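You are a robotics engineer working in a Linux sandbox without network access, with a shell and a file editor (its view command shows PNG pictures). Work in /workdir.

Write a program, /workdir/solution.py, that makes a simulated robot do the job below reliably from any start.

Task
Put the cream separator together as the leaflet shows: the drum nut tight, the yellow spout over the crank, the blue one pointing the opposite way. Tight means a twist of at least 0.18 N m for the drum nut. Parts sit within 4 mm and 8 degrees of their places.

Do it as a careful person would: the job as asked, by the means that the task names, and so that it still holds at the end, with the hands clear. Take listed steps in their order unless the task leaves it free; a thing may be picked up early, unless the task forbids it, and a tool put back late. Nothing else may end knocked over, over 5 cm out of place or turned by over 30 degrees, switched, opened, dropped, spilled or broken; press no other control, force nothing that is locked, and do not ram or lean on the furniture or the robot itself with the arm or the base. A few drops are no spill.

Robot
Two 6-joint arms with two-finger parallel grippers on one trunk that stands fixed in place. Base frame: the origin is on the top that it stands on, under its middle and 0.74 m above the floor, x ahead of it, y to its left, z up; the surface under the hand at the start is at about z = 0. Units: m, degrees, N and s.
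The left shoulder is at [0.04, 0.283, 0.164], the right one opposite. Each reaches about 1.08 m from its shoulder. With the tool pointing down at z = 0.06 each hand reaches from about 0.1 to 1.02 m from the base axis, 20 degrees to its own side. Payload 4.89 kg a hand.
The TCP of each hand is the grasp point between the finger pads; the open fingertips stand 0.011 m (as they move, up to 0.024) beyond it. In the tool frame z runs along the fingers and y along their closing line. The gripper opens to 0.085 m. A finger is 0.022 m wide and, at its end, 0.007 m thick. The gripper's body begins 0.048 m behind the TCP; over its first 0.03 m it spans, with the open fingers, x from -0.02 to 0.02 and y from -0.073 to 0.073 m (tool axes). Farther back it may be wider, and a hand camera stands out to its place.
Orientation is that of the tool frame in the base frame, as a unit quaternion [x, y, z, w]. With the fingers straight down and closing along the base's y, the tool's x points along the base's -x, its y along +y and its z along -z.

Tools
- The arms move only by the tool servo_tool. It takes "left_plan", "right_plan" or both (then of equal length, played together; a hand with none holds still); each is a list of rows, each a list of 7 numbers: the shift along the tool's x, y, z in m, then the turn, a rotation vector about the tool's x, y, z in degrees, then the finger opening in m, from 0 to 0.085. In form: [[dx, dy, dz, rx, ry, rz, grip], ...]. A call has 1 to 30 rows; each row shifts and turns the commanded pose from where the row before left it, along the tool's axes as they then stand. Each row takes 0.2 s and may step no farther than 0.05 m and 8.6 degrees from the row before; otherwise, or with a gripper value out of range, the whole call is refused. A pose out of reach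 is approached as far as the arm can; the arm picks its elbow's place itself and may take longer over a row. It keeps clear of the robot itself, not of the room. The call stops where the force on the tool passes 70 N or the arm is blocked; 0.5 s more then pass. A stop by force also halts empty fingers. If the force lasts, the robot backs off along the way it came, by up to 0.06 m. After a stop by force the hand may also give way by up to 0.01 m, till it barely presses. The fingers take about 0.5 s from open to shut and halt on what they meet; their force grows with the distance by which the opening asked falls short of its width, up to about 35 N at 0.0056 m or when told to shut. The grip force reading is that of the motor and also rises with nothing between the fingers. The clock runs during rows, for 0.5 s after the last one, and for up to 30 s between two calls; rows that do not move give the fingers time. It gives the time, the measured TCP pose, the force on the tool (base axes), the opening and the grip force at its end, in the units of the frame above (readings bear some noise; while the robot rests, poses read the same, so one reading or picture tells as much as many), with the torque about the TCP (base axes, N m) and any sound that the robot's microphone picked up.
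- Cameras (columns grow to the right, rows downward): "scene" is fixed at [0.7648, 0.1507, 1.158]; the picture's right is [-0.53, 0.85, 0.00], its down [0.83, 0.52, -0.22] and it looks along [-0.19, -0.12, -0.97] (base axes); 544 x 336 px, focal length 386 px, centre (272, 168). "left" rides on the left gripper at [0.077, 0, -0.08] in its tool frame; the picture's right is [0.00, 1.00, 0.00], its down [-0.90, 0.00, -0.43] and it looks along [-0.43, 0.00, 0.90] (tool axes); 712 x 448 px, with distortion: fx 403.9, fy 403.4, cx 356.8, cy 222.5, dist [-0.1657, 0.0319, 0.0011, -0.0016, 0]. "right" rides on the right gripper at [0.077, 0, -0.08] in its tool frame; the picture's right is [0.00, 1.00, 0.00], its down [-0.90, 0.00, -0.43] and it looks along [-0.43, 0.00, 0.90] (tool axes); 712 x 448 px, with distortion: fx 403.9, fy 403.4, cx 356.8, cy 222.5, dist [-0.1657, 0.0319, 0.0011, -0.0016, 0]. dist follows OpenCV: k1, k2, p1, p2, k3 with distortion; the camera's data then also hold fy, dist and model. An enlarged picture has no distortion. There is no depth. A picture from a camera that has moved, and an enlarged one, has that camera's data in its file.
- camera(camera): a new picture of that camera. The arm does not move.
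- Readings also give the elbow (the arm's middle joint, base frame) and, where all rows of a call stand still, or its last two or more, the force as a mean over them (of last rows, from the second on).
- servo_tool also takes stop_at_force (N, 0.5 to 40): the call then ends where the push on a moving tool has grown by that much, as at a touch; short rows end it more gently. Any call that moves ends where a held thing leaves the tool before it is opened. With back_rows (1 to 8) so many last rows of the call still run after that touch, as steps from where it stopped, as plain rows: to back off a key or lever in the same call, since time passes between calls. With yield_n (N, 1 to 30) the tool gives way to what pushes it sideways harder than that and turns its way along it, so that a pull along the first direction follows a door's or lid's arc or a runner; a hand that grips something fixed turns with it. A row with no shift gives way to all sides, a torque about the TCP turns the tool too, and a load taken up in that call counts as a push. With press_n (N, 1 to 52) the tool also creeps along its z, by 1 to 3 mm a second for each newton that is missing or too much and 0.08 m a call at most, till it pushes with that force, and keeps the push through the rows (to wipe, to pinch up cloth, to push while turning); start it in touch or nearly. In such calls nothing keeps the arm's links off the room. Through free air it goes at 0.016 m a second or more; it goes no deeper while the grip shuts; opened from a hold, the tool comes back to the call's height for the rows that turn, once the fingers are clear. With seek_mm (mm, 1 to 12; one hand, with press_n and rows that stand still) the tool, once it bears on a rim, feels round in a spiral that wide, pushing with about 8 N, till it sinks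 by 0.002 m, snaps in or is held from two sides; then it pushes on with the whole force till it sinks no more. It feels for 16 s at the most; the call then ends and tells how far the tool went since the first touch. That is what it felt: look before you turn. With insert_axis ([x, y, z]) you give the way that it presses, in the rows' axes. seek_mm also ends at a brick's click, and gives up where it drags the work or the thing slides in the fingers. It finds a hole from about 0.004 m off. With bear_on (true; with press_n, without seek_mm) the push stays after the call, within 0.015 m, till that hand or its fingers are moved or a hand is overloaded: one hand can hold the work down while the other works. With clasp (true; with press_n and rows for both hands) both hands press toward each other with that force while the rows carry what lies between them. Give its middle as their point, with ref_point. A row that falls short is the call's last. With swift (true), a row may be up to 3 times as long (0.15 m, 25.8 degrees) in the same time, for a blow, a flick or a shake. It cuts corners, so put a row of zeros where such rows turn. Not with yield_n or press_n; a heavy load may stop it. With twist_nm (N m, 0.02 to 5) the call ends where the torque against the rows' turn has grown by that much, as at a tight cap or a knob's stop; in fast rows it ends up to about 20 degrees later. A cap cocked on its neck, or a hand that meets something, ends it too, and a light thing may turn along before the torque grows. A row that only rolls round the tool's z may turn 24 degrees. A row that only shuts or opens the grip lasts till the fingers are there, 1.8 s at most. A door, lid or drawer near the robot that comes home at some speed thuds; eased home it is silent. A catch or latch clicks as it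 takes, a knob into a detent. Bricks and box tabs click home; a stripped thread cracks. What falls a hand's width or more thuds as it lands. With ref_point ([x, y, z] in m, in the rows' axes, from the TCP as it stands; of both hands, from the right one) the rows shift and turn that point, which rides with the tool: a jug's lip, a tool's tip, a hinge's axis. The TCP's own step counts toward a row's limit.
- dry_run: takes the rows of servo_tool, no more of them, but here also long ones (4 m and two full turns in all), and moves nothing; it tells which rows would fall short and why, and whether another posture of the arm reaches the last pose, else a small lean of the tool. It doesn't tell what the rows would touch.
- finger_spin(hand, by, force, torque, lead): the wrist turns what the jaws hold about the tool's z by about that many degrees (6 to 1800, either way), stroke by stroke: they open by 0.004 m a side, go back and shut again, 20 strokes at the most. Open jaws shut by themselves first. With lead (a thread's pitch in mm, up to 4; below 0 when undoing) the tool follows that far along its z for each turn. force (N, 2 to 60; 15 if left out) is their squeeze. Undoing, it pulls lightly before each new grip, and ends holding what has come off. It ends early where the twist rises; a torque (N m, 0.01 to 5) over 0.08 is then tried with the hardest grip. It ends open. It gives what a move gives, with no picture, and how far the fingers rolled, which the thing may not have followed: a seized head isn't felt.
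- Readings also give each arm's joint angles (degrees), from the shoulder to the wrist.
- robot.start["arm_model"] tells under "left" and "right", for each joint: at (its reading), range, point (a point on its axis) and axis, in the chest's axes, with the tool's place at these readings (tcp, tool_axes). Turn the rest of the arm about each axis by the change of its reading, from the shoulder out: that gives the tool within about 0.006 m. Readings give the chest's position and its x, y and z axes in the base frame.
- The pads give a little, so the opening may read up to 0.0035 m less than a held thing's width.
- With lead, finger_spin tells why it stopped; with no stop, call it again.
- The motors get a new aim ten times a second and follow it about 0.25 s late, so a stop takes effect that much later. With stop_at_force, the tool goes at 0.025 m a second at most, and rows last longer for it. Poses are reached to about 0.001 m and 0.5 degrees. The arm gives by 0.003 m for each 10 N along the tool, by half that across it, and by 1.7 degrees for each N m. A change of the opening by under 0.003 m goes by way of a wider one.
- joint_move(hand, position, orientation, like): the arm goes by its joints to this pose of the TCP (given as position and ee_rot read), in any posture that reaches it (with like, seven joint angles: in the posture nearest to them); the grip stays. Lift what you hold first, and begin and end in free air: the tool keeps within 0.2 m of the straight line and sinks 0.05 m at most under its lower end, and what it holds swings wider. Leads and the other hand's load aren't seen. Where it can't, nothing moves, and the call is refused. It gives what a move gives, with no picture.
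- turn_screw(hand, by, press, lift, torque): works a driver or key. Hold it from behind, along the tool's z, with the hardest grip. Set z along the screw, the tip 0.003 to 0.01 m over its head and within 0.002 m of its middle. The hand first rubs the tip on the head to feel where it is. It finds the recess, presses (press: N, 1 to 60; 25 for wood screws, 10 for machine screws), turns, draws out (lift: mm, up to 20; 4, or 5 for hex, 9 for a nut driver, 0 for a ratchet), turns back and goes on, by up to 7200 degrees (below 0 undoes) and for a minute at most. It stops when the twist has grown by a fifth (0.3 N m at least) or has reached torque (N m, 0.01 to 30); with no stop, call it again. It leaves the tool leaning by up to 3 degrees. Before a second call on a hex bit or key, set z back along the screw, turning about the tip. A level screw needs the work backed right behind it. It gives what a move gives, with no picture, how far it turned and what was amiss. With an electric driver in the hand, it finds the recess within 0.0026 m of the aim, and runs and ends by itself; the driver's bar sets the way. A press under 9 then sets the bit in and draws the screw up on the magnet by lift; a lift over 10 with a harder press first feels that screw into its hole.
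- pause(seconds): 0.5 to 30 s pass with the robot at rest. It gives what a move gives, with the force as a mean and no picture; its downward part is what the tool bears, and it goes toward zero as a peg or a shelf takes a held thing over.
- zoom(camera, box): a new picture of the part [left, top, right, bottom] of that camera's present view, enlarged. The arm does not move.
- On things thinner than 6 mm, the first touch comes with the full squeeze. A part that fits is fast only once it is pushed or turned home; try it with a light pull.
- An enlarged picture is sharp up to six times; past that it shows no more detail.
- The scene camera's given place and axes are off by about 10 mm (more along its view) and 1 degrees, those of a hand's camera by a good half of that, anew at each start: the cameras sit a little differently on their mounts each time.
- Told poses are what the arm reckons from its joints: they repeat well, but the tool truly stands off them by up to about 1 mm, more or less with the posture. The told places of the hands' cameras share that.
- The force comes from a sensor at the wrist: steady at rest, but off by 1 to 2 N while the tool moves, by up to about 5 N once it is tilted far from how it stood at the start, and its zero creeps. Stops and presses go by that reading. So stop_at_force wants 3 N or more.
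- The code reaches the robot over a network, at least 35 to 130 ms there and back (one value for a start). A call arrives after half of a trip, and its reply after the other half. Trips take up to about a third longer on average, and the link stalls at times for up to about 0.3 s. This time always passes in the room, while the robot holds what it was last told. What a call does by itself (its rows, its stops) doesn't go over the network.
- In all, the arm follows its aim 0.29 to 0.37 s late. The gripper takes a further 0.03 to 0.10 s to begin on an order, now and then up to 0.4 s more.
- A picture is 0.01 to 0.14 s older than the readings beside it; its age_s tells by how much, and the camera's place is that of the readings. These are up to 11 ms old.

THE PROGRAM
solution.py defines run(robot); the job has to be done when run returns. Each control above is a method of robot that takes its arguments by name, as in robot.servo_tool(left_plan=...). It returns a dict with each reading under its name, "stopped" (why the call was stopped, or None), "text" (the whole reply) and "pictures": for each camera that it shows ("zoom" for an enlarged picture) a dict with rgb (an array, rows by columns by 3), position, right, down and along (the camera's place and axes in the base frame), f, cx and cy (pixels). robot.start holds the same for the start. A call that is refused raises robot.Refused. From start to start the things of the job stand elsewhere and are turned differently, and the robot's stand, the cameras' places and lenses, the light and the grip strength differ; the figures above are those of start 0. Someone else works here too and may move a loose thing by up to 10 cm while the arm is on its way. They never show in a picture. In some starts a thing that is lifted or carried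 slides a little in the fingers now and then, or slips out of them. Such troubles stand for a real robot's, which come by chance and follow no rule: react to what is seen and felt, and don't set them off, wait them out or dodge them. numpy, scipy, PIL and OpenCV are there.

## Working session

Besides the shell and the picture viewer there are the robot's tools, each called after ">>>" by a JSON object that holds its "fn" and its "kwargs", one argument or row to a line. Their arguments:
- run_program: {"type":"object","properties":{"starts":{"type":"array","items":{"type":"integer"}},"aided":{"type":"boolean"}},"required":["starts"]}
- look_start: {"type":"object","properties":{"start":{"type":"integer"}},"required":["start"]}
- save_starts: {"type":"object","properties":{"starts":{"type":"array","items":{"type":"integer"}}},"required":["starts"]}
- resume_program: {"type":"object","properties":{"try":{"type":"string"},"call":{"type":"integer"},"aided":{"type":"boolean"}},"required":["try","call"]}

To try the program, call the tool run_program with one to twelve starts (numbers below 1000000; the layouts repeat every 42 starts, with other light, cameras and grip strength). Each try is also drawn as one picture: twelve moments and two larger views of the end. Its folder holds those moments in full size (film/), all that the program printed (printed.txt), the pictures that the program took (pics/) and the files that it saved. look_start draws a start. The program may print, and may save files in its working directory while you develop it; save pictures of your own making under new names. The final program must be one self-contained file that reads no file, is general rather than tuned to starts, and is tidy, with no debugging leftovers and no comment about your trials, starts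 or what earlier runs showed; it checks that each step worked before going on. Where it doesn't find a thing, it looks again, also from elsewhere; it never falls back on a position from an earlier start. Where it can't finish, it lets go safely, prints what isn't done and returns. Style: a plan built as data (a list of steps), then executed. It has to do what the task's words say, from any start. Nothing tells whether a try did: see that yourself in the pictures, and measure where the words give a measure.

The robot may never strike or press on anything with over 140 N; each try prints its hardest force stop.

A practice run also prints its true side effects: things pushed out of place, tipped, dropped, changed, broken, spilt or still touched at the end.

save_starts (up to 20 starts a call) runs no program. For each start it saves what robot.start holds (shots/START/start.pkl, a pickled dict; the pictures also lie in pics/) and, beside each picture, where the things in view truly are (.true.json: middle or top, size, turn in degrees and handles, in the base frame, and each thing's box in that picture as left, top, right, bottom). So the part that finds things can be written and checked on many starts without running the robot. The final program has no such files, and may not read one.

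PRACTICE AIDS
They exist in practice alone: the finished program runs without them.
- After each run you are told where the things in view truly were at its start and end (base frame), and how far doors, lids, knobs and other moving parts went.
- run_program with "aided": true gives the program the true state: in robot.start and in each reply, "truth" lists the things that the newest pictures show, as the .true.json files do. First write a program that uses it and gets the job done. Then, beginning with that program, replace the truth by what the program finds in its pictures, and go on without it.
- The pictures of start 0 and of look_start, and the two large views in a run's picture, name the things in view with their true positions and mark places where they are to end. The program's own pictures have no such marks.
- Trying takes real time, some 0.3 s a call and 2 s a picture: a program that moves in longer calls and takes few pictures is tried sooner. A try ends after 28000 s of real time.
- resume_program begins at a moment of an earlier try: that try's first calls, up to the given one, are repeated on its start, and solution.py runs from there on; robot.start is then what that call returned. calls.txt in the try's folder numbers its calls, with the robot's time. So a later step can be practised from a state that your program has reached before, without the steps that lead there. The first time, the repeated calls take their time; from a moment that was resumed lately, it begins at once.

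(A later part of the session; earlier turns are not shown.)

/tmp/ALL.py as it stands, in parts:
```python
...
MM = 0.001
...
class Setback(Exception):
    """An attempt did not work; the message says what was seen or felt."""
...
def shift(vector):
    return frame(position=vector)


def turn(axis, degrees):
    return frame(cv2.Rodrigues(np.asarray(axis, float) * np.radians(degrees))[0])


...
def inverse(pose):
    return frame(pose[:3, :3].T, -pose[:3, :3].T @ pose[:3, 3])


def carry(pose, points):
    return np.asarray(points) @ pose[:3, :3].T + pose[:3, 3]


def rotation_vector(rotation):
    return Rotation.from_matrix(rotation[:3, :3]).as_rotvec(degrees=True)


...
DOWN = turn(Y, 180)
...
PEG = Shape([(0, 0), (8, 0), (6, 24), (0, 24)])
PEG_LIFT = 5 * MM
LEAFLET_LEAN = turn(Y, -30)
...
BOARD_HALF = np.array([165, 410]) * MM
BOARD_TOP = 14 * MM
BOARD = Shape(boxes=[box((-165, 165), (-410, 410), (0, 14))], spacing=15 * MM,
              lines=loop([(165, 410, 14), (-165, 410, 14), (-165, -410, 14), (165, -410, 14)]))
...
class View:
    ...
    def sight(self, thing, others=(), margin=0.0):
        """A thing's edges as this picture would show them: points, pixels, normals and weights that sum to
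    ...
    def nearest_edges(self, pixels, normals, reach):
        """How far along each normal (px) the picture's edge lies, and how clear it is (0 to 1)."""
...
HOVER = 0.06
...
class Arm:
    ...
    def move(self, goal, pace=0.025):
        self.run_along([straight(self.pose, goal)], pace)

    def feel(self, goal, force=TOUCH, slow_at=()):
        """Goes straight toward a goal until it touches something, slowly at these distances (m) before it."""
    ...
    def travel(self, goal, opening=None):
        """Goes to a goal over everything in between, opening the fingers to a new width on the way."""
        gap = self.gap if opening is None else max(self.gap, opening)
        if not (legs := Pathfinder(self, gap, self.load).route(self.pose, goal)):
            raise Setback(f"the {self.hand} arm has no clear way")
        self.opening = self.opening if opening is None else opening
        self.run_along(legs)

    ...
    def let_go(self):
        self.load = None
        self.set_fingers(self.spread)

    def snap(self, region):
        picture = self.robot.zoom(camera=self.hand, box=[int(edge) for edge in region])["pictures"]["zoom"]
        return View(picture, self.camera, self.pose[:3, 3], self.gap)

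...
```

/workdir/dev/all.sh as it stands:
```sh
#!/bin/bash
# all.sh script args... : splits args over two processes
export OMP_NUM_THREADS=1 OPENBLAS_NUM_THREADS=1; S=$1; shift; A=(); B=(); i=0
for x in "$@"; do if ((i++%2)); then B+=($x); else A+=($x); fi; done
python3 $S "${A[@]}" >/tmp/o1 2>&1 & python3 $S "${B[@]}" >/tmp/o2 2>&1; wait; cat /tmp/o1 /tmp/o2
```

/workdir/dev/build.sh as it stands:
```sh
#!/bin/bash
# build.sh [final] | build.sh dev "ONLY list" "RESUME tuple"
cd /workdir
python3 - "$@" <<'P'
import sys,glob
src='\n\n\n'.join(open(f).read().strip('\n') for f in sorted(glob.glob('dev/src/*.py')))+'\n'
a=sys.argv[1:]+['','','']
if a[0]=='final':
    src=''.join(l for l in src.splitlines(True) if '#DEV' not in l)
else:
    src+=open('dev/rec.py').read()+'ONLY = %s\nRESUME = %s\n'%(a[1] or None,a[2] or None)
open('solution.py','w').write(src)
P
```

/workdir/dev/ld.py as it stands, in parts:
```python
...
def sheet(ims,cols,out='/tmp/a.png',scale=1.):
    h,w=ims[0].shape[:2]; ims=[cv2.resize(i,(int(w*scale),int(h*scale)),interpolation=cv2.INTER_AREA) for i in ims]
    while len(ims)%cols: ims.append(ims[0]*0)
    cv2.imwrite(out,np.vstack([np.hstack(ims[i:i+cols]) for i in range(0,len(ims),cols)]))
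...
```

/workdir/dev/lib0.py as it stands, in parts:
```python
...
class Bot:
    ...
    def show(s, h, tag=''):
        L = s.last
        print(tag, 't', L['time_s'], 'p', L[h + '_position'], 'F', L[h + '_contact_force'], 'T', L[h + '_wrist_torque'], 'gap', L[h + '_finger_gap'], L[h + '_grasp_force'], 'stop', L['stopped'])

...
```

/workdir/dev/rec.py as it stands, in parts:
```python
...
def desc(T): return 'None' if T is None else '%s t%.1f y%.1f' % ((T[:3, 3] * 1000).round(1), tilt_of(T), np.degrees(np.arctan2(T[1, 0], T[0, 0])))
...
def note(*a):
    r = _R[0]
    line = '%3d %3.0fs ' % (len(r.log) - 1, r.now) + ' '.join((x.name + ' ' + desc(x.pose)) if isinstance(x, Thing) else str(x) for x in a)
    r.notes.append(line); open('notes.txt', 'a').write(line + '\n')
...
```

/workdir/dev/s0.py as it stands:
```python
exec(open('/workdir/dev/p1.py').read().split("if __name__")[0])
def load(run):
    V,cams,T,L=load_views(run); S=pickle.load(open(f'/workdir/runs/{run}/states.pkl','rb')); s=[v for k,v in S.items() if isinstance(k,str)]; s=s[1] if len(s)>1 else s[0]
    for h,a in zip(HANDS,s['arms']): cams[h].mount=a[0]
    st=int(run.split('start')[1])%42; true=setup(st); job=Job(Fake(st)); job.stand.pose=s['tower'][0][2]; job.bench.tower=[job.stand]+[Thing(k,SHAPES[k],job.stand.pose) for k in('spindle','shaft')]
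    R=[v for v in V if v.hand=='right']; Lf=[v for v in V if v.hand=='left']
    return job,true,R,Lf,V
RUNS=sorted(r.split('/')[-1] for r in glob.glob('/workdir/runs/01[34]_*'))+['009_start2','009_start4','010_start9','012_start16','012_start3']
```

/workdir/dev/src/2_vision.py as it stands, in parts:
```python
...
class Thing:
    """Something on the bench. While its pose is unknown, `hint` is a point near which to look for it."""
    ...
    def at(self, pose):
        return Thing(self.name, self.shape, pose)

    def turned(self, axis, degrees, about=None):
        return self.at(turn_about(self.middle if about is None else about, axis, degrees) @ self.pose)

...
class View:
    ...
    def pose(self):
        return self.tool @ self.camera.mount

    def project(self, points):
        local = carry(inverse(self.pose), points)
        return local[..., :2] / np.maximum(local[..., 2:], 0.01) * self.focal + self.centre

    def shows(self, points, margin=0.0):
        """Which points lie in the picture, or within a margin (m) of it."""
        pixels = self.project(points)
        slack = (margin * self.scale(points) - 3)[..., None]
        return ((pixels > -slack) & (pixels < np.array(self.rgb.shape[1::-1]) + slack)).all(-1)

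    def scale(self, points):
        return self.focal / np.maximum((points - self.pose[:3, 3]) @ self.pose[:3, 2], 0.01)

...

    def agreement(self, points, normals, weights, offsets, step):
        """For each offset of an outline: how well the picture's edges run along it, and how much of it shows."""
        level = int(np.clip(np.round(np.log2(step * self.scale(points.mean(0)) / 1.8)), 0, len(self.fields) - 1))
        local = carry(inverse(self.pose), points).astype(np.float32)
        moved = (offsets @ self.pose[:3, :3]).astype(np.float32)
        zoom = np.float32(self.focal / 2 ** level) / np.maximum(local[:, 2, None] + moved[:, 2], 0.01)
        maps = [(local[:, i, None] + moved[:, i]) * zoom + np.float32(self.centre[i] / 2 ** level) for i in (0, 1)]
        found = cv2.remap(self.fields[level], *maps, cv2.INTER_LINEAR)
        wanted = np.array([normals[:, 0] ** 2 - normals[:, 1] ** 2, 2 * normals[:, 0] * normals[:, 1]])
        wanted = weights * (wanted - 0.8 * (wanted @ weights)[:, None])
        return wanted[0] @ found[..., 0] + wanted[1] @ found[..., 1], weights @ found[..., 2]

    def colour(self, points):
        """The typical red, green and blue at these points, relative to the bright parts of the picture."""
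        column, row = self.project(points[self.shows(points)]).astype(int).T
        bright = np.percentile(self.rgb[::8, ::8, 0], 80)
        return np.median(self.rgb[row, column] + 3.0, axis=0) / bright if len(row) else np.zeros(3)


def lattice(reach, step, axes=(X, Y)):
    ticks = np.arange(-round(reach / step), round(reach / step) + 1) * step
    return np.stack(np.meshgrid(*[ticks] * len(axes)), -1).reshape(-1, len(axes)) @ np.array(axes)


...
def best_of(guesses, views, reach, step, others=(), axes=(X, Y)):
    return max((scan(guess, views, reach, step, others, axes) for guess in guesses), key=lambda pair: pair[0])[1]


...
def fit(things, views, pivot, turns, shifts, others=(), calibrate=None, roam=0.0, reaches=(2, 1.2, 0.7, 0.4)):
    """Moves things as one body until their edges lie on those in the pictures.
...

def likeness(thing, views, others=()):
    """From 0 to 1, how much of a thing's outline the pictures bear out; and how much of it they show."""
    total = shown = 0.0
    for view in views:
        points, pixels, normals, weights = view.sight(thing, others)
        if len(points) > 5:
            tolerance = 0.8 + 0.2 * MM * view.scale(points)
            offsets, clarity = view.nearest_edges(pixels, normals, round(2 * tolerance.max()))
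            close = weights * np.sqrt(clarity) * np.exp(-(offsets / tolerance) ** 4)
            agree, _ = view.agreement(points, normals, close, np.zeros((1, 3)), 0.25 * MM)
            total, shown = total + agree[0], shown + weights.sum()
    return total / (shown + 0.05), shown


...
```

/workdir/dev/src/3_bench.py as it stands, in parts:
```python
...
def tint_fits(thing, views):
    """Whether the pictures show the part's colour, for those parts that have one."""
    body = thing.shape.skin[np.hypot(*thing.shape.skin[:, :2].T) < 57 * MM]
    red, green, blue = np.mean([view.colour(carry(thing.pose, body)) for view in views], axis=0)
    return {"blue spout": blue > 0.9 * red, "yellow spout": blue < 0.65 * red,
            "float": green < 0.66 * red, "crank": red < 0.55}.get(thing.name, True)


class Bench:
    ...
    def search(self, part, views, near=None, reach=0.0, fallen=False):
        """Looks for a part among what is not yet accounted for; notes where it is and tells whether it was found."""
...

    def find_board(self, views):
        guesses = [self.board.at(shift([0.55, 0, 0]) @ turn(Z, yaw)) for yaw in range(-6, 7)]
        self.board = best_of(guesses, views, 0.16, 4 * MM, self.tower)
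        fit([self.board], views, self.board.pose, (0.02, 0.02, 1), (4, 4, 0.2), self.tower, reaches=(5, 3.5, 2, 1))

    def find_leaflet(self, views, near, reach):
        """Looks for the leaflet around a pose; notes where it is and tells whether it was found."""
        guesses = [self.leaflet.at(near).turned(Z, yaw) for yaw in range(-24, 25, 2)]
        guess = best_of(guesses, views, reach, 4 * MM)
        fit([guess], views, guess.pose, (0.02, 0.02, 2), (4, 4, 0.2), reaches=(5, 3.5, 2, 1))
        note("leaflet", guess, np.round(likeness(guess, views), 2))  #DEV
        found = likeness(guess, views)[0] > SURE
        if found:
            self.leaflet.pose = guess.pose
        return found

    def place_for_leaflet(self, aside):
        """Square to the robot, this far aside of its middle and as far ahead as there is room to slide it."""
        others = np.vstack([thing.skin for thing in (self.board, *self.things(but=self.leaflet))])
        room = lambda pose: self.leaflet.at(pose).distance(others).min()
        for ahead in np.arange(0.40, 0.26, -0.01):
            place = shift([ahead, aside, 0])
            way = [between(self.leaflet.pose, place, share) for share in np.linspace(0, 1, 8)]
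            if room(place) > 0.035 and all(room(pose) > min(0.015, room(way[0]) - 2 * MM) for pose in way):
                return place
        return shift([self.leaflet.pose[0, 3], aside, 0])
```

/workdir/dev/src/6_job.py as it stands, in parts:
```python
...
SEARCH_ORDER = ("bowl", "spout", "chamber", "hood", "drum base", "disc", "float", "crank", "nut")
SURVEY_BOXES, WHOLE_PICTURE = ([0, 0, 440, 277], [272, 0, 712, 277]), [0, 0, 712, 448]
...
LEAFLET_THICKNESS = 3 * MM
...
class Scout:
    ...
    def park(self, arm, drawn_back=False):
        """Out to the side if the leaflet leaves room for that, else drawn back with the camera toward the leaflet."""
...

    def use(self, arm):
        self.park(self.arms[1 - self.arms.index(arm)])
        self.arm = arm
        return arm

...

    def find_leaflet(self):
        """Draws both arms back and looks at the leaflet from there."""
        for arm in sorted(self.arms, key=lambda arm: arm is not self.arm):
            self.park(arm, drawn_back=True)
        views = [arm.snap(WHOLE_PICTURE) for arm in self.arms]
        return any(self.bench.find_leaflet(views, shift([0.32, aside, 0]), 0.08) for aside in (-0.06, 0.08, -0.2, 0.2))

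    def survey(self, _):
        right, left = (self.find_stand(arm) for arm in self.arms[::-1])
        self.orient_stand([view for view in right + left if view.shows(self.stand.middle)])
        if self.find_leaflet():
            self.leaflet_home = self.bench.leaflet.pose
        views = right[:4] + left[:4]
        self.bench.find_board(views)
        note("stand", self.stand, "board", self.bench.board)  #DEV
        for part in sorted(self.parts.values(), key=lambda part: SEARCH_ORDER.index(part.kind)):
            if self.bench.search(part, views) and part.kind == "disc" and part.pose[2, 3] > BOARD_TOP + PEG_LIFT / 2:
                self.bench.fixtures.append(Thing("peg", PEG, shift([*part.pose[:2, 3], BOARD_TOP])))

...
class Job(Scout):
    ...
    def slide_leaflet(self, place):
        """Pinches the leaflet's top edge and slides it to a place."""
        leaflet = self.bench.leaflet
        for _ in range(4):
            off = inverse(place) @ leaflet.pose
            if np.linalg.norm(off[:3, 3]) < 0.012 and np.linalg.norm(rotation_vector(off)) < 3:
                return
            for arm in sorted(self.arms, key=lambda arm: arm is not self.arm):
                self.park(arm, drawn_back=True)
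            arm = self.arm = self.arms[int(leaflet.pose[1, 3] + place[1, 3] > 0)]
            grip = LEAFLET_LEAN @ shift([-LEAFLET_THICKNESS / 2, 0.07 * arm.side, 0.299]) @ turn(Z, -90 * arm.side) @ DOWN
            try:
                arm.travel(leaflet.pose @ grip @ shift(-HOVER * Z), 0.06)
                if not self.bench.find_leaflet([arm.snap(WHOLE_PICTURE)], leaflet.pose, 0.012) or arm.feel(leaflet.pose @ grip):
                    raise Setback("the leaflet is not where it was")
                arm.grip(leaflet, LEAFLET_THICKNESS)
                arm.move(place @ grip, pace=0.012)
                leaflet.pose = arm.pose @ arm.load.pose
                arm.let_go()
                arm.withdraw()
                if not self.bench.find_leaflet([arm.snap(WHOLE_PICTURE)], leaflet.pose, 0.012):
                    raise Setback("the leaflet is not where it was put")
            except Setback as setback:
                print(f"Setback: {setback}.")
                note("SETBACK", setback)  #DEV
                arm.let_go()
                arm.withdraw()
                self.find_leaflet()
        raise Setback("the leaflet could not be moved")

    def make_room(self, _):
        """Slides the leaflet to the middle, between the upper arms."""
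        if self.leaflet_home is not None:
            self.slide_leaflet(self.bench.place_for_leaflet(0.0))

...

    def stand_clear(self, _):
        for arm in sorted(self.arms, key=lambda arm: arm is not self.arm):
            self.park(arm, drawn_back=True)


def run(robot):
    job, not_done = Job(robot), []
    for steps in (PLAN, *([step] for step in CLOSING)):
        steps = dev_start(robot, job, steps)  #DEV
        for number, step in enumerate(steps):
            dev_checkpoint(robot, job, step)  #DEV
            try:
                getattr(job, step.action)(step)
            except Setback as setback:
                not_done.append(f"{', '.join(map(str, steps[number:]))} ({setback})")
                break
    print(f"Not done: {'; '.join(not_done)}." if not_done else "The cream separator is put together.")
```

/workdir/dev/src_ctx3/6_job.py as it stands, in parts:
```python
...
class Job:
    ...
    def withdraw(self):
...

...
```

View /tmp/a.png

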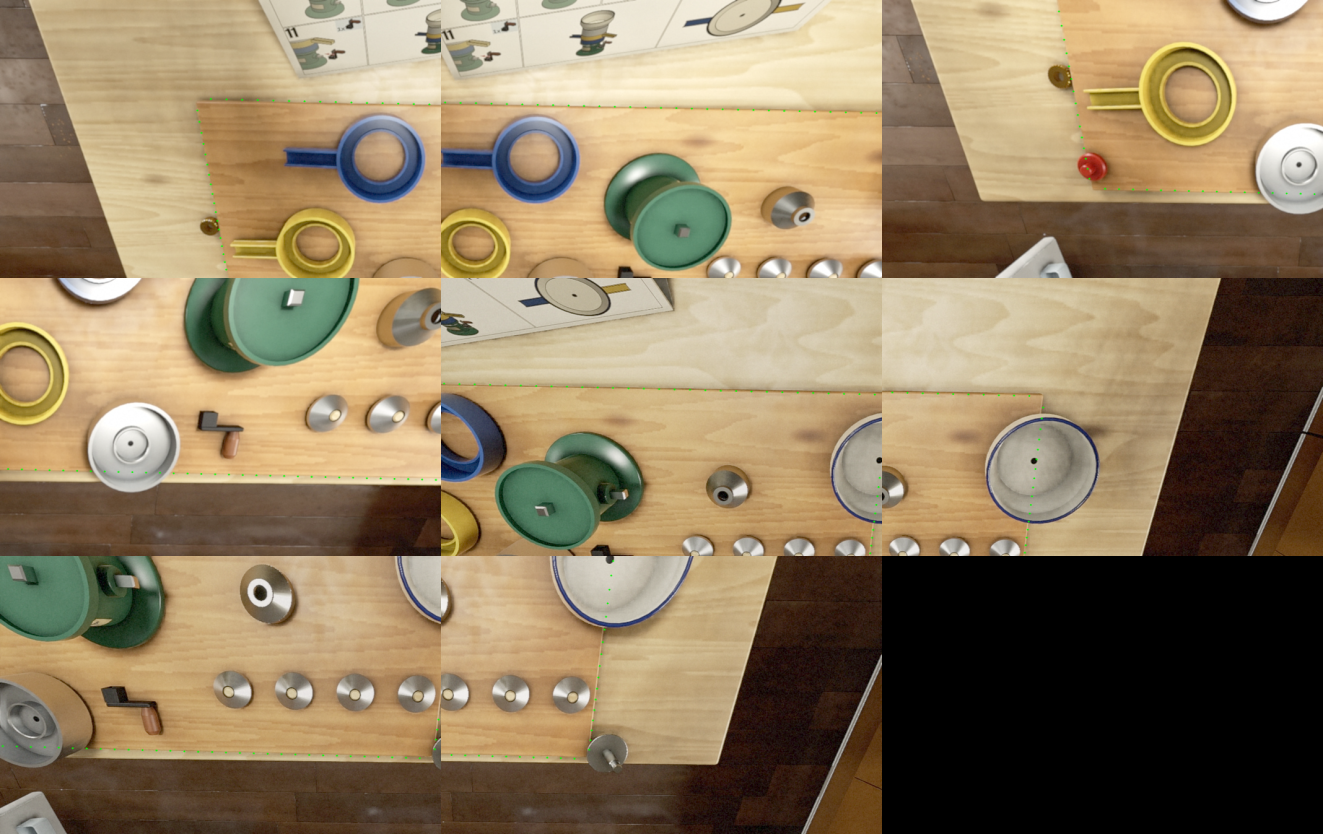

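```bash
cd /workdir; sed -i "s/,'012_start16','012_start3'\]/]/" dev/s0.py; python3 - <<'E'
p='dev/src/3_bench.py'; s=open(p).read()
a=s.index("    def find_board(self"); b=s.index("    def place_for_leaflet(")
s=s[:a]+'''    def find_board(self, views):
        """Finds the board by its colour, which prevails around the stand, and then by its edges."""
        cells = lattice(0.7, 5 * MM) + [0.55, 0, BOARD_TOP]
        by_stand, wood = np.linalg.norm(cells - self.tower[0].pose[:3, 3], axis=1) < 0.2, np.zeros(len(cells))
        for camera in {view.camera for view in views}:
            colours = np.full(cells.shape, np.nan)
            for view in (view for view in views if view.camera is camera):
                colours[view.shows(cells)] = np.log(view.colours(cells))
            off = colours - np.nanmedian(colours[by_stand], axis=0)
            wood = np.maximum(wood, (np.ptp(off, axis=1) < 0.2) & (np.abs(off[:, 0]) < 0.5))
        side = round(np.sqrt(len(cells)))
        covered = cv2.blur(wood.reshape(side, side), np.round(2 * BOARD_HALF / (5 * MM)).astype(int).tolist())
        guesses = [self.board.at(shift(cells[covered.argmax()] * [1, 1, 0]) @ turn(Z, yaw)) for yaw in range(-8, 9)]
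        self.board = best_of(guesses, views, 0.024, 3 * MM, self.tower)
        fit([self.board], views, self.board.pose, (0.02, 0.02, 1), (4, 4, 0.2), self.tower, reaches=(5, 3.5, 2, 1))

    def find_leaflet(self, views, near, reach):
        """Looks for the leaflet around a pose; gives how much of its outline shows there, and the pose."""
        guesses = [self.leaflet.at(near).turned(Z, yaw) for yaw in range(-24, 25, 2)]
        guess = best_of(guesses, views, reach, 4 * MM)
        fit([guess], views, guess.pose, (0.02, 0.02, 2), (4, 4, 0.2), reaches=(5, 3.5, 2, 1))
        note("leaflet", guess, np.round(likeness(guess, views, wary=False), 2))  #DEV
        return likeness(guess, views, wary=False)[0], guess.pose

'''+s[b:]
open(p,'w').write(s)
p='dev/src/2_vision.py'; s=open(p).read()
a=s.index("    def colour(self, points):"); b=s.index("def lattice(")
s=s[:a]+'''    def colours(self, points):
        """Red, green and blue at those of the points that show, relative to the bright parts of the picture."""
        column, row = self.project(points[self.shows(points)]).astype(int).T
        return (self.rgb[row, column] + 3.0) / np.percentile(self.rgb[::8, ::8, 0], 80)


'''+s[b:]
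s=s.replace('''    def agreement(self, points, normals, weights, offsets, step):
        """For each offset of an outline: how well the picture's edges run along it, and how much of it shows."""''','''    def agreement(self, points, normals, weights, offsets, step, wary=True):
        """For each offset of an outline: how well the picture's edges run along it, and how much of it shows.
        If wary, edges that all run one way count little, as the wood's grain could be behind them."""''')
s=s.replace("wanted = weights * (wanted - 0.8 * (wanted @ weights)[:, None])","wanted = weights * (wanted - 0.8 * wary * (wanted @ weights)[:, None])")
s=s.replace("def likeness(thing, views, others=()):","def likeness(thing, views, others=(), wary=True):").replace("np.zeros((1, 3)), 0.25 * MM)","np.zeros((1, 3)), 0.25 * MM, wary)")
open(p,'w').write(s)
p='dev/src/3_bench.py'; s=open(p).read()
s=s.replace("    red, green, blue = np.mean([view.colour(carry(thing.pose, body)) for view in views], axis=0)\n","    colours = np.vstack([view.colours(carry(thing.pose, body)) for view in views])\n    red, green, blue = np.median(colours, axis=0) if len(colours) else np.zeros(3)\n")
open(p,'w').write(s)
E
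cat > /tmp/c.py <<'E'
exec(open('/workdir/dev/s0.py').read())
for run in sys.argv[1:]:
    job,true,R,Lf,V=load(run); views=R[:4]+Lf[:4]; o=''
    job.bench.find_board(views); b=true.bench.board
    o='%s %s'%(run,((job.bench.board.pose-b.pose)[:2,3]*1000).round())
    if run>'013':
        W=[v for v in V if abs(v.focal-404)<25 and v.tool[2,3]>.3 and v.tool[0,3]<.3]; 
        res=[job.bench.find_leaflet(W[:2],shift([.32,a,0]),.08) for a in (-.06,.08,-.2,.2)]
        o+=' '+' '.join('%.2f(%.0f,%.0f)'%(sc,*(p[:2,3]*1000)) for sc,p in res); best=max(res,key=lambda r:r[0])[1]
        o+=' close '+' '.join('%.2f'%job.bench.find_leaflet(W[2:3],shift(d)@best,.012)[0] for d in (0*X,.04*X,-.04*X,.05*Y))
        o+=' d%s'%((job.bench.find_leaflet(W[2:3],best,.012)[1]-best)[:2,3]*1000).round(1)
    print(o,flush=True)
E
R=$(python3 -c "
exec(open('/workdir/dev/s0.py').read()); print(*RUNS)"); echo $R > dev/runs.txt; time dev/all.sh /tmp/c.py $R
```

```text
013_start0 [  2. 123.] 0.00(232,-179) 0.00(232,-39) 0.00(232,-319) 0.00(232,81) close 0.00 0.00 0.00 0.00 d[-35.6 -44.5]
014_start43 [ -0. 103.] 0.00(232,-179) 0.00(232,-39) 0.00(232,-319) 0.00(232,81) close 0.00 0.00 0.00 0.00 d[-35.6 -44.5]
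014_start48 [-0.  1.] 0.00(232,-179) 0.00(232,-39) 0.00(232,-319) 0.00(232,81) close 0.00 0.00 0.00 0.00 d[-35.6 -44.5]
014_start53 [   5. -193.] 0.00(232,-179) 0.00(232,-39) 0.00(232,-319) 0.00(232,81) close 0.00 0.00 0.00 0.00 d[-35.6 -44.5]
014_start56 [ -4. -95.] 0.00(232,-179) 0.00(232,-39) 0.00(232,-319) 0.00(232,81) close 0.00 0.00 0.00 0.00 d[-35.6 -44.5]
014_start60 [ 16. 193.] 0.00(232,-179) 0.00(232,-39) 0.00(232,-319) 0.00(232,81) close 0.00 0.00 0.00 0.00 d[-35.6 -44.5]
009_start2 [ -0. -54.]
010_start9 [-0. -1.]
013_start8 [-106. -362.] 0.00(232,-179) 0.00(232,-39) 0.00(232,-319) 0.00(232,81) close 0.00 0.00 0.00 0.00 d[-35.6 -44.5]
014_start47 [ -38. -179.] 0.00(232,-179) 0.00(232,-39) 0.00(232,-319) 0.00(232,81) close 0.00 0.00 0.00 0.00 d[-35.6 -44.5]
014_start49 [ 1. 17.] 0.00(232,-179) 0.00(232,-39) 0.00(232,-319) 0.00(232,81) close 0.00 0.00 0.00 0.00 d[-35.6 -44.5]
014_start54 [  -1. -105.] 0.00(232,-179) 0.00(232,-39) 0.00(232,-319) 0.00(232,81) close 0.00 0.00 0.00 0.00 d[-35.6 -44.5]
014_start57 [ -1. -91.] 0.00(232,-179) 0.00(232,-39) 0.00(232,-319) 0.00(232,81) close 0.00 0.00 0.00 0.00 d[-35.6 -44.5]
014_start61 [  -5. -187.] 0.00(232,-179) 0.00(232,-39) 0.00(232,-319) 0.00(232,81) close 0.00 0.00 0.00 0.00 d[-35.6 -44.5]
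009_start4 [  -1. -119.]
real	0m9.429s
user	0m16.300s
sys	0m1.409s
```

```bash
cd /workdir; cat > /tmp/d.py <<'E'
exec(open('/workdir/dev/s0.py').read())
ims=[]
for run in ['013_start0','013_start8','014_start53','014_start60']:
    job,true,R,Lf,V=load(run); views=R[:4]+Lf[:4]
    cells = lattice(0.7, 5 * MM) + [0.55, 0, BOARD_TOP]; by=np.linalg.norm(cells - job.stand.pose[:3, 3], axis=1) < 0.2
    for vs in (R[:4],Lf[:4]):
        c=np.full(cells.shape,np.nan)
        for v in vs: c[v.shows(cells)]=np.log(v.colours(cells))
        m=np.nanmedian(c[by],0); off=c-m; w=(np.ptp(off,axis=1)<.2)&(abs(off[:,0])<.5); print(m)
        im=(np.exp(np.nan_to_num(c,nan=-9))*200).clip(0,255).reshape(281,281,3)[:,80:200,::-1].astype(np.uint8)
        ims.append(np.hstack([im,np.repeat(w.reshape(281,281,1)[:,80:200]*255,3,2).astype(np.uint8)]))
print([(v.call,round(v.focal),v.tool[:3,3]) for v in V[13:18]])
sheet(ims,4)
E
python3 /tmp/d.py
```

```text
[-0.02 -0.28 -0.78]
[-0.07 -0.38 -0.97]
[-0.01 -0.15 -0.49]
[-0.02 -0.2  -0.63]
[-0.03 -0.22 -0.6 ]
[-0.05 -0.26 -0.74]
[-0.05 -0.3  -0.81]
[-0.09 -0.38 -0.94]
[(26, 548, array([ 0.54, -0.12,  0.23])), (28, 327, array([0.28, 0.28, 0.42])), (29, 327, array([ 0.28, -0.28,  0.42])), (31, 327, array([0.19, 0.02, 0.31])), (37, 327, array([0.19, 0.07, 0.31]))]
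```

View /tmp/a.png

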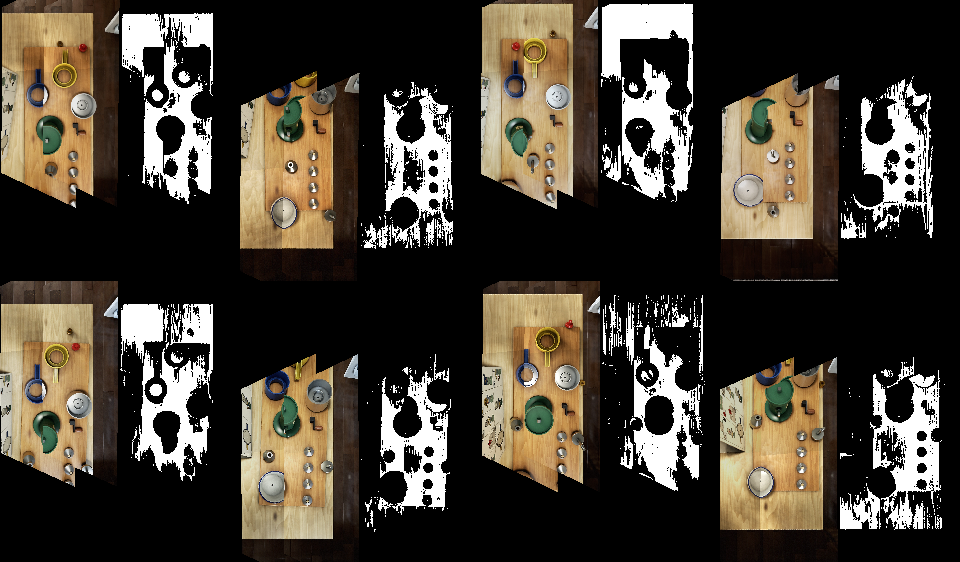

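```bash
cd /workdir; python3 - <<'E'
p='dev/src/3_bench.py'; s=open(p).read()
a=s.index("    def find_board(self"); b=s.index("        self.board = best_of(guesses, views, 0.024")
s=s[:a]+'''    def find_board(self, views):
        """Finds the board, first roughly by where the wood turns redder but no darker, then by its edges."""
        cell, side = 5 * MM, 321
        cells = lattice(cell * (side // 2), cell) + [0.55, 0, BOARD_TOP]
        colours = np.full(cells.shape, np.nan)
        for view in views:
            colours[view.shows(cells)] = np.log(view.colours(cells))
        index = lambda offsets: np.round(offsets[:, :2] / cell).astype(int) @ [1, side]
        places, trials = index(lattice(0.2, cell)) + len(cells) // 2, []
        for yaw in range(-8, 9, 2):
            rim, along = (carry(turn(Z, yaw), BOARD.edges[:, i:i + 3]) for i in (0, 3))
            inner, outer = (colours[places[:, None] + index(rim + way * np.cross(Z, along))] for way in (0.008, -0.008))
            red, green, _ = (inner - outer).T
            scores = ((np.abs(red) < 0.2) * ((np.abs(red - green - 0.18) < 0.11) * 1 - (red < green))).sum(0)
            trials.append((scores.max(), shift(cells[places[scores.argmax()]] * [1, 1, 0]) @ turn(Z, yaw)))
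        rough = self.board.at(max(trials, key=lambda trial: trial[0])[1])
        guesses = [rough.turned(Z, yaw) for yaw in (-1, 0, 1)]
'''+s[b:]
s=s.replace("best_of(guesses, views, 0.024, 3 * MM, self.tower)","best_of(guesses, views, 0.009, 3 * MM, self.tower)")
open(p,'w').write(s)
E
sed -i 's/abs(v.focal-404)<25/v.focal<400/' /tmp/c.py; time dev/all.sh /tmp/c.py $(cat dev/runs.txt)
```

```text
013_start0 [0. 0.] 0.42(310,-125) 0.14(367,161) 0.42(310,-125) 0.22(374,234) close 0.61 0.10 0.10 0.63 d[0.8 4.3]
014_start43 [0. 0.] 0.33(311,-138) 0.26(357,2) 0.33(311,-138) 0.11(335,265) close 0.42 0.12 0.10 0.44 d[-2.4 11.1]
014_start48 [-0.  1.] 0.34(302,-87) 0.10(306,10) 0.32(357,-229) 0.06(393,146) close 0.58 0.13 0.11 0.60 d[0.4 3.2]
014_start53 [-0. -3.] 0.38(308,-30) 0.27(355,1) 0.25(364,-278) 0.28(348,242) close 0.64 0.11 0.12 0.65 d[ 0.  10.7]
014_start56 [-2.  1.] 0.39(327,-59) 0.22(342,34) 0.20(400,-238) 0.10(393,184) close 0.44 0.12 0.17 0.46 d[-1.9 -0.2]
014_start60 [-0.  0.] 0.38(368,-62) 0.22(368,29) 0.18(364,-121) 0.19(372,126) close 0.34 0.09 0.12 0.32 d[-1.8  1.2]
009_start2 [-1. -1.]
010_start9 [-0. -1.]
013_start8 [-1. -0.] 0.35(277,-99) 0.07(393,95) 0.21(272,-107) 0.09(384,93) close 0.34 0.13 0.21 0.29 d[0.5 1.4]
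014_start47 [ 1. -0.] 0.20(297,25) 0.44(293,54) 0.17(358,-244) 0.29(360,122) close 0.31 0.12 0.19 0.29 d[ -3.1 -12.6]
014_start49 [-1. -1.] 0.29(309,-143) 0.24(367,4) 0.29(309,-143) 0.17(276,237) close 0.47 0.15 0.22 0.43 d[-0.3  8.5]
014_start54 [0. 1.] 0.43(323,-28) 0.25(325,-17) 0.18(285,-247) 0.10(400,241) close 0.61 0.13 0.08 0.64 d[ 0.9 -0.4]
014_start57 [1. 1.] 0.41(336,-48) 0.21(347,41) 0.13(303,-270) 0.17(360,127) close 0.46 0.15 0.14 0.41 d[1.5 0.2]
014_start61 [-2. -3.] 0.39(292,-118) 0.26(365,11) 0.39(292,-118) 0.10(247,287) close 0.27 0.02 0.17 0.20 d[-1.8  2.1]
009_start4 [0. 0.]
real	0m12.569s
user	0m21.902s
sys	0m1.459s
```

```bash
cd /workdir; cat > /tmp/d.py <<'E'
exec(open('/workdir/dev/s0.py').read())
ims=[]
for run in ['014_start49','014_start61']:
    job,true,R,Lf,V=load(run); W=[v for v in V if v.focal<400]
    sc,p=job.bench.find_leaflet(W[:2],shift([.32,-.06,0]),.08); lf=job.bench.leaflet.at(p); print(desc(p),desc(true.bench.leaflet.pose))
    for v in W[:3]:
        im=v.rgb[:,:,::-1].copy(); pts,px,n,w=v.sight(lf); off,cl=v.nearest_edges(px,n,5)
        for u,o,c in zip(px,off,cl): cv2.circle(im,(int(u[0]*8),int(u[1]*8)),12,(255,0,0) if c<.3 else (0,200,0) if abs(o)<1 else (0,0,255),-1,cv2.LINE_AA,3)
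        ims.append(im[60:,100:640])
sheet(ims,3,scale=.85)
E
python3 /tmp/d.py
```

```text
[ 308.9 -142.9    0.2] tilt 0.0 yaw -2.0 [ 308.5 -142.7    0. ] tilt 0.0 yaw -1.0
[ 291.7 -118.5    0.2] tilt 0.0 yaw 5.7 [ 292.  -118.9    0. ] tilt 0.0 yaw 6.0
```

View /tmp/a.png

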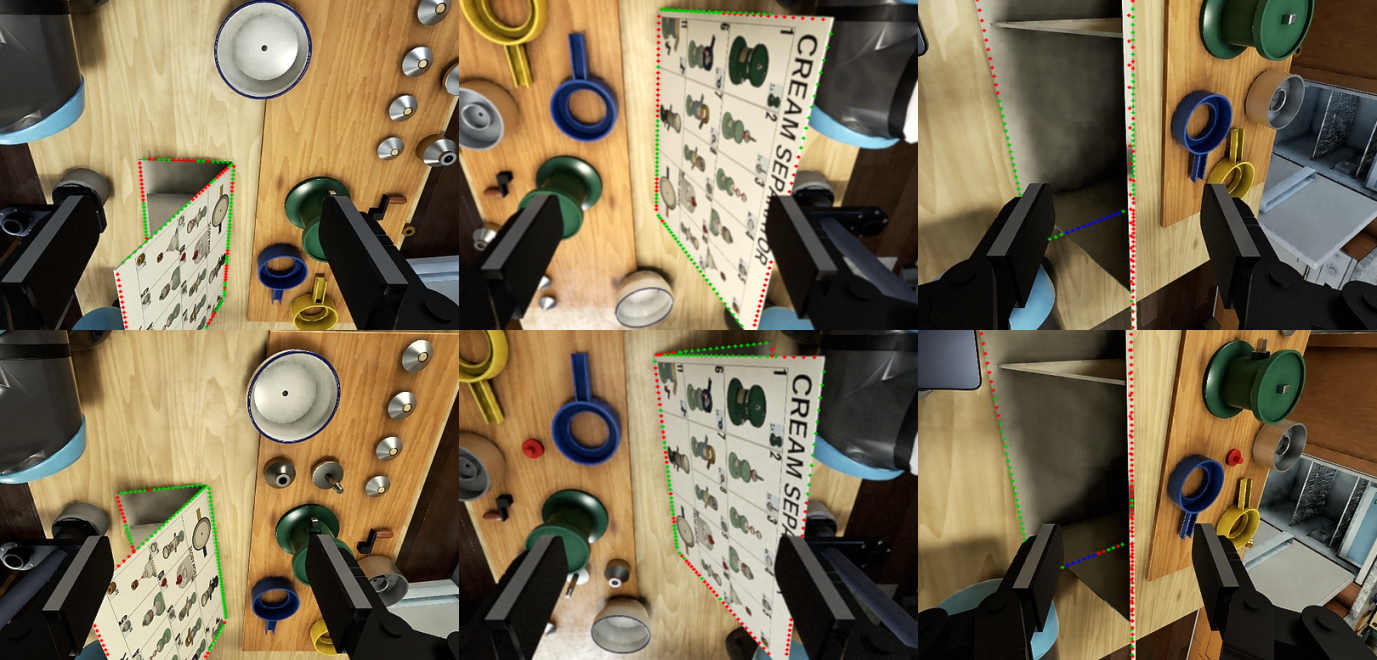

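```bash
cd /workdir; python3 - <<'E'
p='dev/src/3_bench.py'; s=open(p).read()
a=s.index("    def find_leaflet(self"); b=s.index("    def place_for_leaflet(")
s=s[:a]+'''    def find_leaflet(self, views):
        """Looks for the leaflet before the robot; notes where it is and tells whether it was found."""
        found = []
        for ahead, aside in product((0.26, 0.38), np.arange(-0.24, 0.25, 0.12)):
            guesses = [self.leaflet.at(shift([ahead, aside, 0]) @ turn(Z, yaw)) for yaw in range(-30, 31, 2)]
            guess = best_of(guesses, views, 0.064, 4 * MM)
            fit([guess], views, guess.pose, (0.02, 0.02, 2), (4, 4, 0.2), reaches=(5, 3.5, 2))
            found.append((likeness(guess, views, rough=True)[0], guess.pose))
        score, pose = max(found, key=lambda pair: pair[0])
        note("leaflet", desc(pose), np.array(sorted(f[0] for f in found)))  #DEV
        if score > 0.5:
            self.leaflet.pose = pose
        return score > 0.5

'''+s[b:]
open(p,'w').write(s)
p='dev/src/2_vision.py'; s=open(p).read()
s=s.replace("def likeness(thing, views, others=(), wary=True):","def likeness(thing, views, others=(), rough=False):").replace("np.zeros((1, 3)), 0.25 * MM, wary)","np.zeros((1, 3)), 0.25 * MM, wary=not rough)")
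s=s.replace("tolerance = 0.8 + 0.2 * MM * view.scale(points)","tolerance = 0.8 + (3.0 if rough else 0.2) * MM * view.scale(points)")
s=s.replace('''the pictures bear out; and how much of it they show."""''','''the pictures bear out; and how much of it they show.
    A rough match is for big things with long straight edges."""''')
open(p,'w').write(s)
p='dev/src/6_job.py'; s=open(p).read()
a=s.index("    def find_leaflet(self"); b=s.index("    def survey(")
s=s[:a]+'''    def find_leaflet(self):
        """Draws both arms back and looks for the leaflet from there, then from higher up."""
        self.stand_clear()
        for rise in (0.0, 0.06, 0.12):
            for arm in self.arms if rise else ():
                arm.move(shift(0.06 * Z) @ arm.pose @ turn(Z, -8 * arm.side))
            if self.bench.find_leaflet([arm.snap(WHOLE_PICTURE) for arm in self.arms]):
                return True
        return False

'''+s[b:]
s=s.replace('''    def stand_clear(self, _):
        for arm in sorted(self.arms, key=lambda arm: arm is not self.arm):
            self.park(arm, drawn_back=True)
''','').rstrip('\n')+'\n'
s=s.replace('''    def use(self, arm):''','''    def stand_clear(self, _=None):
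        for arm in sorted(self.arms, key=lambda arm: arm is not self.arm):
            self.park(arm, drawn_back=True)

    def use(self, arm):''')
a=s.index("        leaflet = self.bench.leaflet\n        for _ in range(4):"); b=s.index("    def make_room(")
s=s[:a]+'''        leaflet = self.bench.leaflet
        for _ in range(5):
            off = inverse(place) @ leaflet.pose
            if np.linalg.norm(off[:3, 3]) < 0.02 and np.linalg.norm(rotation_vector(off)) < 4:
                return
            self.stand_clear()
            arm = self.arm = self.arms[int(leaflet.pose[1, 3] + place[1, 3] > 0)]
            grip = LEAFLET_LEAN @ shift([-LEAFLET_THICKNESS / 2, 0.07 * arm.side, 0.299]) @ turn(Z, -90 * arm.side) @ DOWN
            try:
                arm.travel(leaflet.pose @ grip @ shift(-HOVER * Z), 0.06)
                if arm.feel(leaflet.pose @ grip):
                    raise Setback("the fingers met something on their way to the leaflet")
                arm.grip(leaflet, LEAFLET_THICKNESS)
                arm.move(place @ grip, pace=0.012)
            except Setback as setback:
                print(f"Setback: {setback}.")
                note("SETBACK", setback)  #DEV
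            if arm.load:
                leaflet.pose = arm.pose @ arm.load.pose
            arm.let_go()
            arm.withdraw()
            if not self.find_leaflet():
                raise Setback("the leaflet is nowhere to be seen")
        raise Setback("the leaflet could not be moved")

'''+s[b:]
s=s.replace("\n\n\n\ndef run(","\n\n\ndef run(")
open(p,'w').write(s)
E
cat > dev/s1.py <<'E'
exec(open('/workdir/dev/s0.py').read())
N=[]
def note(*a): N.append(a)
for run in sys.argv[1:]:
    job,true,R,Lf,V=load(run); views=R[:4]+Lf[:4]; t0=time.time()
    job.bench.find_board(views); b=true.bench.board; o=run
    if run>'013':
        W=[v for v in V if v.focal<400]; job.bench.find_leaflet(W[:2]); sc=N[-1][2]
        o+=' leaf %.2f/%.2f'%(sc[-1],max(x for x in sc if x<sc[-1]-.08))
    for part in sorted(job.parts.values(), key=lambda part: SEARCH_ORDER.index(part.kind)):
        ok=job.bench.search(part,views); sc,best=N[-1][3:5]
        if ok and part.kind=='disc' and part.pose[2,3]>BOARD_TOP+PEG_LIFT/2: job.bench.fixtures.append(Thing("peg", PEG, shift([*part.pose[:2, 3], BOARD_TOP])))
        T=[t for t in true.parts.values() if t.pose is not None and (t.name==part.name or t.kind==part.kind=='disc')]
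        d=min([np.linalg.norm(t.middle-best.middle)*1000 for t in T]+[999]) if best else 999
        if not ok or d>2.5 or sc<.45: o+=' %s:%s%.2f/%.0fmm'%(part.name,'' if ok else 'MISS',sc,d)
    print(o,'%.0fs'%(time.time()-t0),flush=True)
E
time dev/all.sh dev/s1.py $(cat dev/runs.txt)
```

```text
013_start0 leaf 0.47/0.31 drum base:0.34/1mm nut:0.39/1mm 68s
014_start43 leaf 0.44/0.32 63s
014_start48 leaf 0.43/0.34 nut:0.63/4mm 55s
014_start53 leaf 0.50/0.30 68s
014_start56 leaf 0.49/0.33 73s
014_start60 leaf 0.51/0.27 float:0.53/4mm 66s
009_start2 62s
010_start9 bowl:0.86/7mm disc 2:0.69/3mm float:0.58/5mm nut:0.43/4mm 60s
013_start8 leaf 0.52/0.32 61s
014_start47 leaf 0.61/0.34 float:0.52/5mm 65s
014_start49 leaf 0.44/0.35 59s
014_start54 leaf 0.51/0.33 61s
014_start57 leaf 0.52/0.35 drum base:0.39/2mm 61s
014_start61 leaf 0.53/0.29 nut:0.36/2mm 69s
009_start4 bowl:0.80/6mm disc 2:0.67/3mm 66s
real	8m41.701s
user	16m3.065s
sys	0m3.591s
```

```bash
cd /workdir; python3 - <<'E'
p='dev/src/2_vision.py'; s=open(p).read()
s=s.replace("np.zeros((1, 3)), 0.25 * MM, wary=not rough)","np.zeros((1, 3)), play * (2 if rough else 1), wary=not rough)")
s=s.replace("tolerance = 0.8 + (3.0 if rough else 0.2) * MM * view.scale(points)","tolerance = 0.8 + play * view.scale(points)")
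s=s.replace("    total = shown = 0.0\n    for view in views:\n        points, pixels, normals, weights = view.sight(thing, others)\n        if len(points) > 5:\n            tolerance","    total, shown, play = 0.0, 0.0, (3.0 if rough else 0.2) * MM\n    for view in views:\n        points, pixels, normals, weights = view.sight(thing, others)\n        if len(points) > 5:\n            tolerance")
open(p,'w').write(s)
E
cat > /tmp/c.py <<'E'
exec(open('/workdir/dev/s0.py').read())
N=[]
def note(*a): N.append(a)
for run in sys.argv[1:]:
  if run>'013':
    job,true,R,Lf,V=load(run); t0=time.time()
    W=[v for v in V if v.focal<400]; job.bench.find_leaflet(W[:2]); sc=N[-1][2]
    print(run,N[-1][1],'%.2f/%.2f'%(sc[-1],max(x for x in sc if x<sc[-1]-.08)),'%.0fs'%(time.time()-t0))
E
dev/all.sh /tmp/c.py $(cat dev/runs.txt)
```

```text
013_start0 [ 309.9 -125.2    0. ] tilt 0.0 yaw 8.0 0.49/0.34 1s
014_start43 [ 310.6 -137.6    0.1] tilt 0.0 yaw 1.5 0.48/0.37 1s
014_start48 [302.8 -87.4   0.1] tilt 0.0 yaw -1.9 0.47/0.33 1s
014_start53 [308.1 -30.3   0.2] tilt 0.0 yaw 0.1 0.54/0.31 1s
014_start56 [328.5 -58.9   0.2] tilt 0.0 yaw -9.5 0.54/0.33 1s
014_start60 [364.9 -61.2   0.1] tilt 0.0 yaw -2.1 0.52/0.26 1s
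013_start8 [276.7 -99.4   0.3] tilt 0.0 yaw 5.6 0.51/0.29 1s
014_start47 [292.9  54.2   0.3] tilt 0.0 yaw 8.0 0.62/0.34 1s
014_start49 [ 308.9 -143.1    0.2] tilt 0.0 yaw -1.9 0.48/0.36 1s
014_start54 [323.1 -27.7   0.2] tilt 0.0 yaw -9.7 0.52/0.32 1s
014_start57 [336.2 -47.6   0.1] tilt 0.0 yaw -7.6 0.54/0.34 1s
014_start61 [ 291.7 -118.5    0.2] tilt 0.0 yaw 5.7 0.57/0.31 1s
```

```bash
cd /workdir; sed -i 's/        if score > 0.5:\n//' dev/src/3_bench.py; python3 - <<'E'
p='dev/src/3_bench.py'; s=open(p).read()
s=s.replace("        if score > 0.5:\n            self.leaflet.pose = pose\n        return score > 0.5","        if score > 0.35:\n            self.leaflet.pose = pose\n        return score > 0.35")
open(p,'w').write(s)
E
dev/build.sh dev
```

```text
(no output)
```

>>> {"fn": "run_program", "kwargs": {
  "starts": [0,8]
}}

```text
start 0: the program ran to its end; ended at 1040 s after 352 calls; force stops 0; side effects: none; picture: runs/015_start0/film.png
truly, at the start (base frame, m): separator stand middle [0.495, -0.058, 0.071], turned 89.0 degrees; drum base middle [0.695, 0.372, 0.041], turned -64.0 degrees; cone disc middle [0.612, 0.075, 0.028], turned 89.0 degrees; cone disc middle [0.612, 0.155, 0.028], turned 89.0 degrees; cone disc middle [0.613, 0.235, 0.028], turned 89.0 degrees; cone disc middle [0.614, 0.315, 0.028], turned 89.0 degrees; drum hood middle [0.503, 0.134, 0.036], turned 92.0 degrees; skim milk spout middle [0.433, -0.263, 0.033], turned -91.0 degrees; cream spout middle [0.568, -0.354, 0.033], turned -88.0 degrees; float chamber middle [0.649, -0.182, 0.042], turned -96.0 degrees; milk float middle [0.659, -0.461, 0.028], turned 0.0 degrees; separator milk bowl middle [0.462, 0.346, 0.046], turned -68.0 degrees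; separator crank middle [0.641, -0.062, 0.023], turned 89.0 degrees; drum nut middle [0.547, -0.485, 0.007], turned -4.0 degrees; separator board middle [0.535, -0.059, 0.019], turned 89.0 degrees; cream separator leaflet middle [0.215, -0.138, 0.133], turned 98.0 degrees
truly, at the end (base frame, m): separator stand middle [0.495, -0.058, 0.071], turned 89.0 degrees; drum base middle [0.495, -0.059, 0.154], turned -93.0 degrees; cone disc middle [0.495, -0.06, 0.16], turned 69.0 degrees; cone disc middle [0.495, -0.06, 0.156], turned 137.0 degrees; cone disc middle [0.495, -0.06, 0.151], turned 110.0 degrees; cone disc middle [0.495, -0.06, 0.147], turned 43.0 degrees; drum hood middle [0.496, -0.06, 0.16], turned 64.0 degrees; skim milk spout middle [0.497, -0.094, 0.133], turned -89.0 degrees; cream spout middle [0.496, -0.025, 0.165], turned 90.0 degrees; float chamber middle [0.497, -0.06, 0.206], turned -75.0 degrees; separator milk bowl middle [0.497, -0.06, 0.26], turned -107.0 degrees; separator crank middle [0.495, 0.026, 0.09], turned 90.0 degrees; cream separator leaflet middle [0.212, -0.139, 0.133], turned 98.0 degrees
Setback: the hood is not where it was.
Setback: the crank is not where it was.
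Setback: the crank is not where it was.
Setback: the crank is not where it was.
The cream separator is put together.
REAL 2051 s, in calls 1828 s

start 8: the program ran to its end; ended at 1097 s after 351 calls; force stops 0; side effects: none; picture: runs/015_start8/film.png
truly, at the start (base frame, m): separator stand middle [0.442, -0.048, 0.071], turned -2.0 degrees; drum base middle [0.513, 0.087, 0.055], turned 57.0 degrees; cone disc middle [0.595, 0.035, 0.028], turned 90.0 degrees; cone disc middle [0.595, 0.115, 0.028], turned 90.0 degrees; cone disc middle [0.595, 0.195, 0.028], turned 90.0 degrees; cone disc middle [0.595, 0.275, 0.028], turned 90.0 degrees; drum hood middle [0.515, 0.354, 0.022], turned -179.0 degrees; skim milk spout middle [0.42, -0.305, 0.033], turned -90.0 degrees; cream spout middle [0.52, -0.4, 0.033], turned 90.0 degrees; float chamber middle [0.626, -0.221, 0.042], turned -76.0 degrees; milk float middle [0.426, -0.467, 0.028], turned -70.0 degrees; separator milk bowl middle [0.386, 0.25, 0.046], turned 172.0 degrees; separator crank middle [0.626, -0.101, 0.023], turned 90.0 degrees; drum nut middle [0.612, -0.537, 0.007], turned -111.0 degrees; separator board middle [0.52, -0.1, 0.019], turned 90.0 degrees; cream separator leaflet middle [0.181, -0.109, 0.133], turned 96.0 degrees
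truly, at the end (base frame, m): separator stand middle [0.442, -0.048, 0.071], turned -2.0 degrees; drum base middle [0.441, -0.048, 0.154], turned -4.0 degrees; cone disc middle [0.441, -0.047, 0.161], turned 81.0 degrees; cone disc middle [0.441, -0.048, 0.147], turned 65.0 degrees; cone disc middle [0.441, -0.047, 0.156], turned 55.0 degrees; cone disc middle [0.441, -0.048, 0.151], turned 43.0 degrees; drum hood middle [0.441, -0.048, 0.16], turned 86.0 degrees; skim milk spout middle [0.406, -0.047, 0.133], turned 178.0 degrees; cream spout middle [0.476, -0.049, 0.165], turned -2.0 degrees; float chamber middle [0.441, -0.049, 0.206], turned -59.0 degrees; separator milk bowl middle [0.441, -0.049, 0.26], turned 131.0 degrees; separator crank middle [0.526, -0.05, 0.09], turned -2.0 degrees; cream separator leaflet middle [0.177, -0.108, 0.133], turned 95.0 degrees
Setback: the crank doesn't show in its seat.
Setback: the crank is not where it was.
Setback: the crank is not where it was.
Setback: the crank is not where it was.
Setback: the crank is not where it was.
Setback: the crank is not where it was.
Setback: the crank is not where it was.
Setback: the crank is not where it was.
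Setback: the crank is not where it was.
Not done: fit crank, inspect (the crank could not be brought to its place).
REAL 2183 s, in calls 1920 s
```

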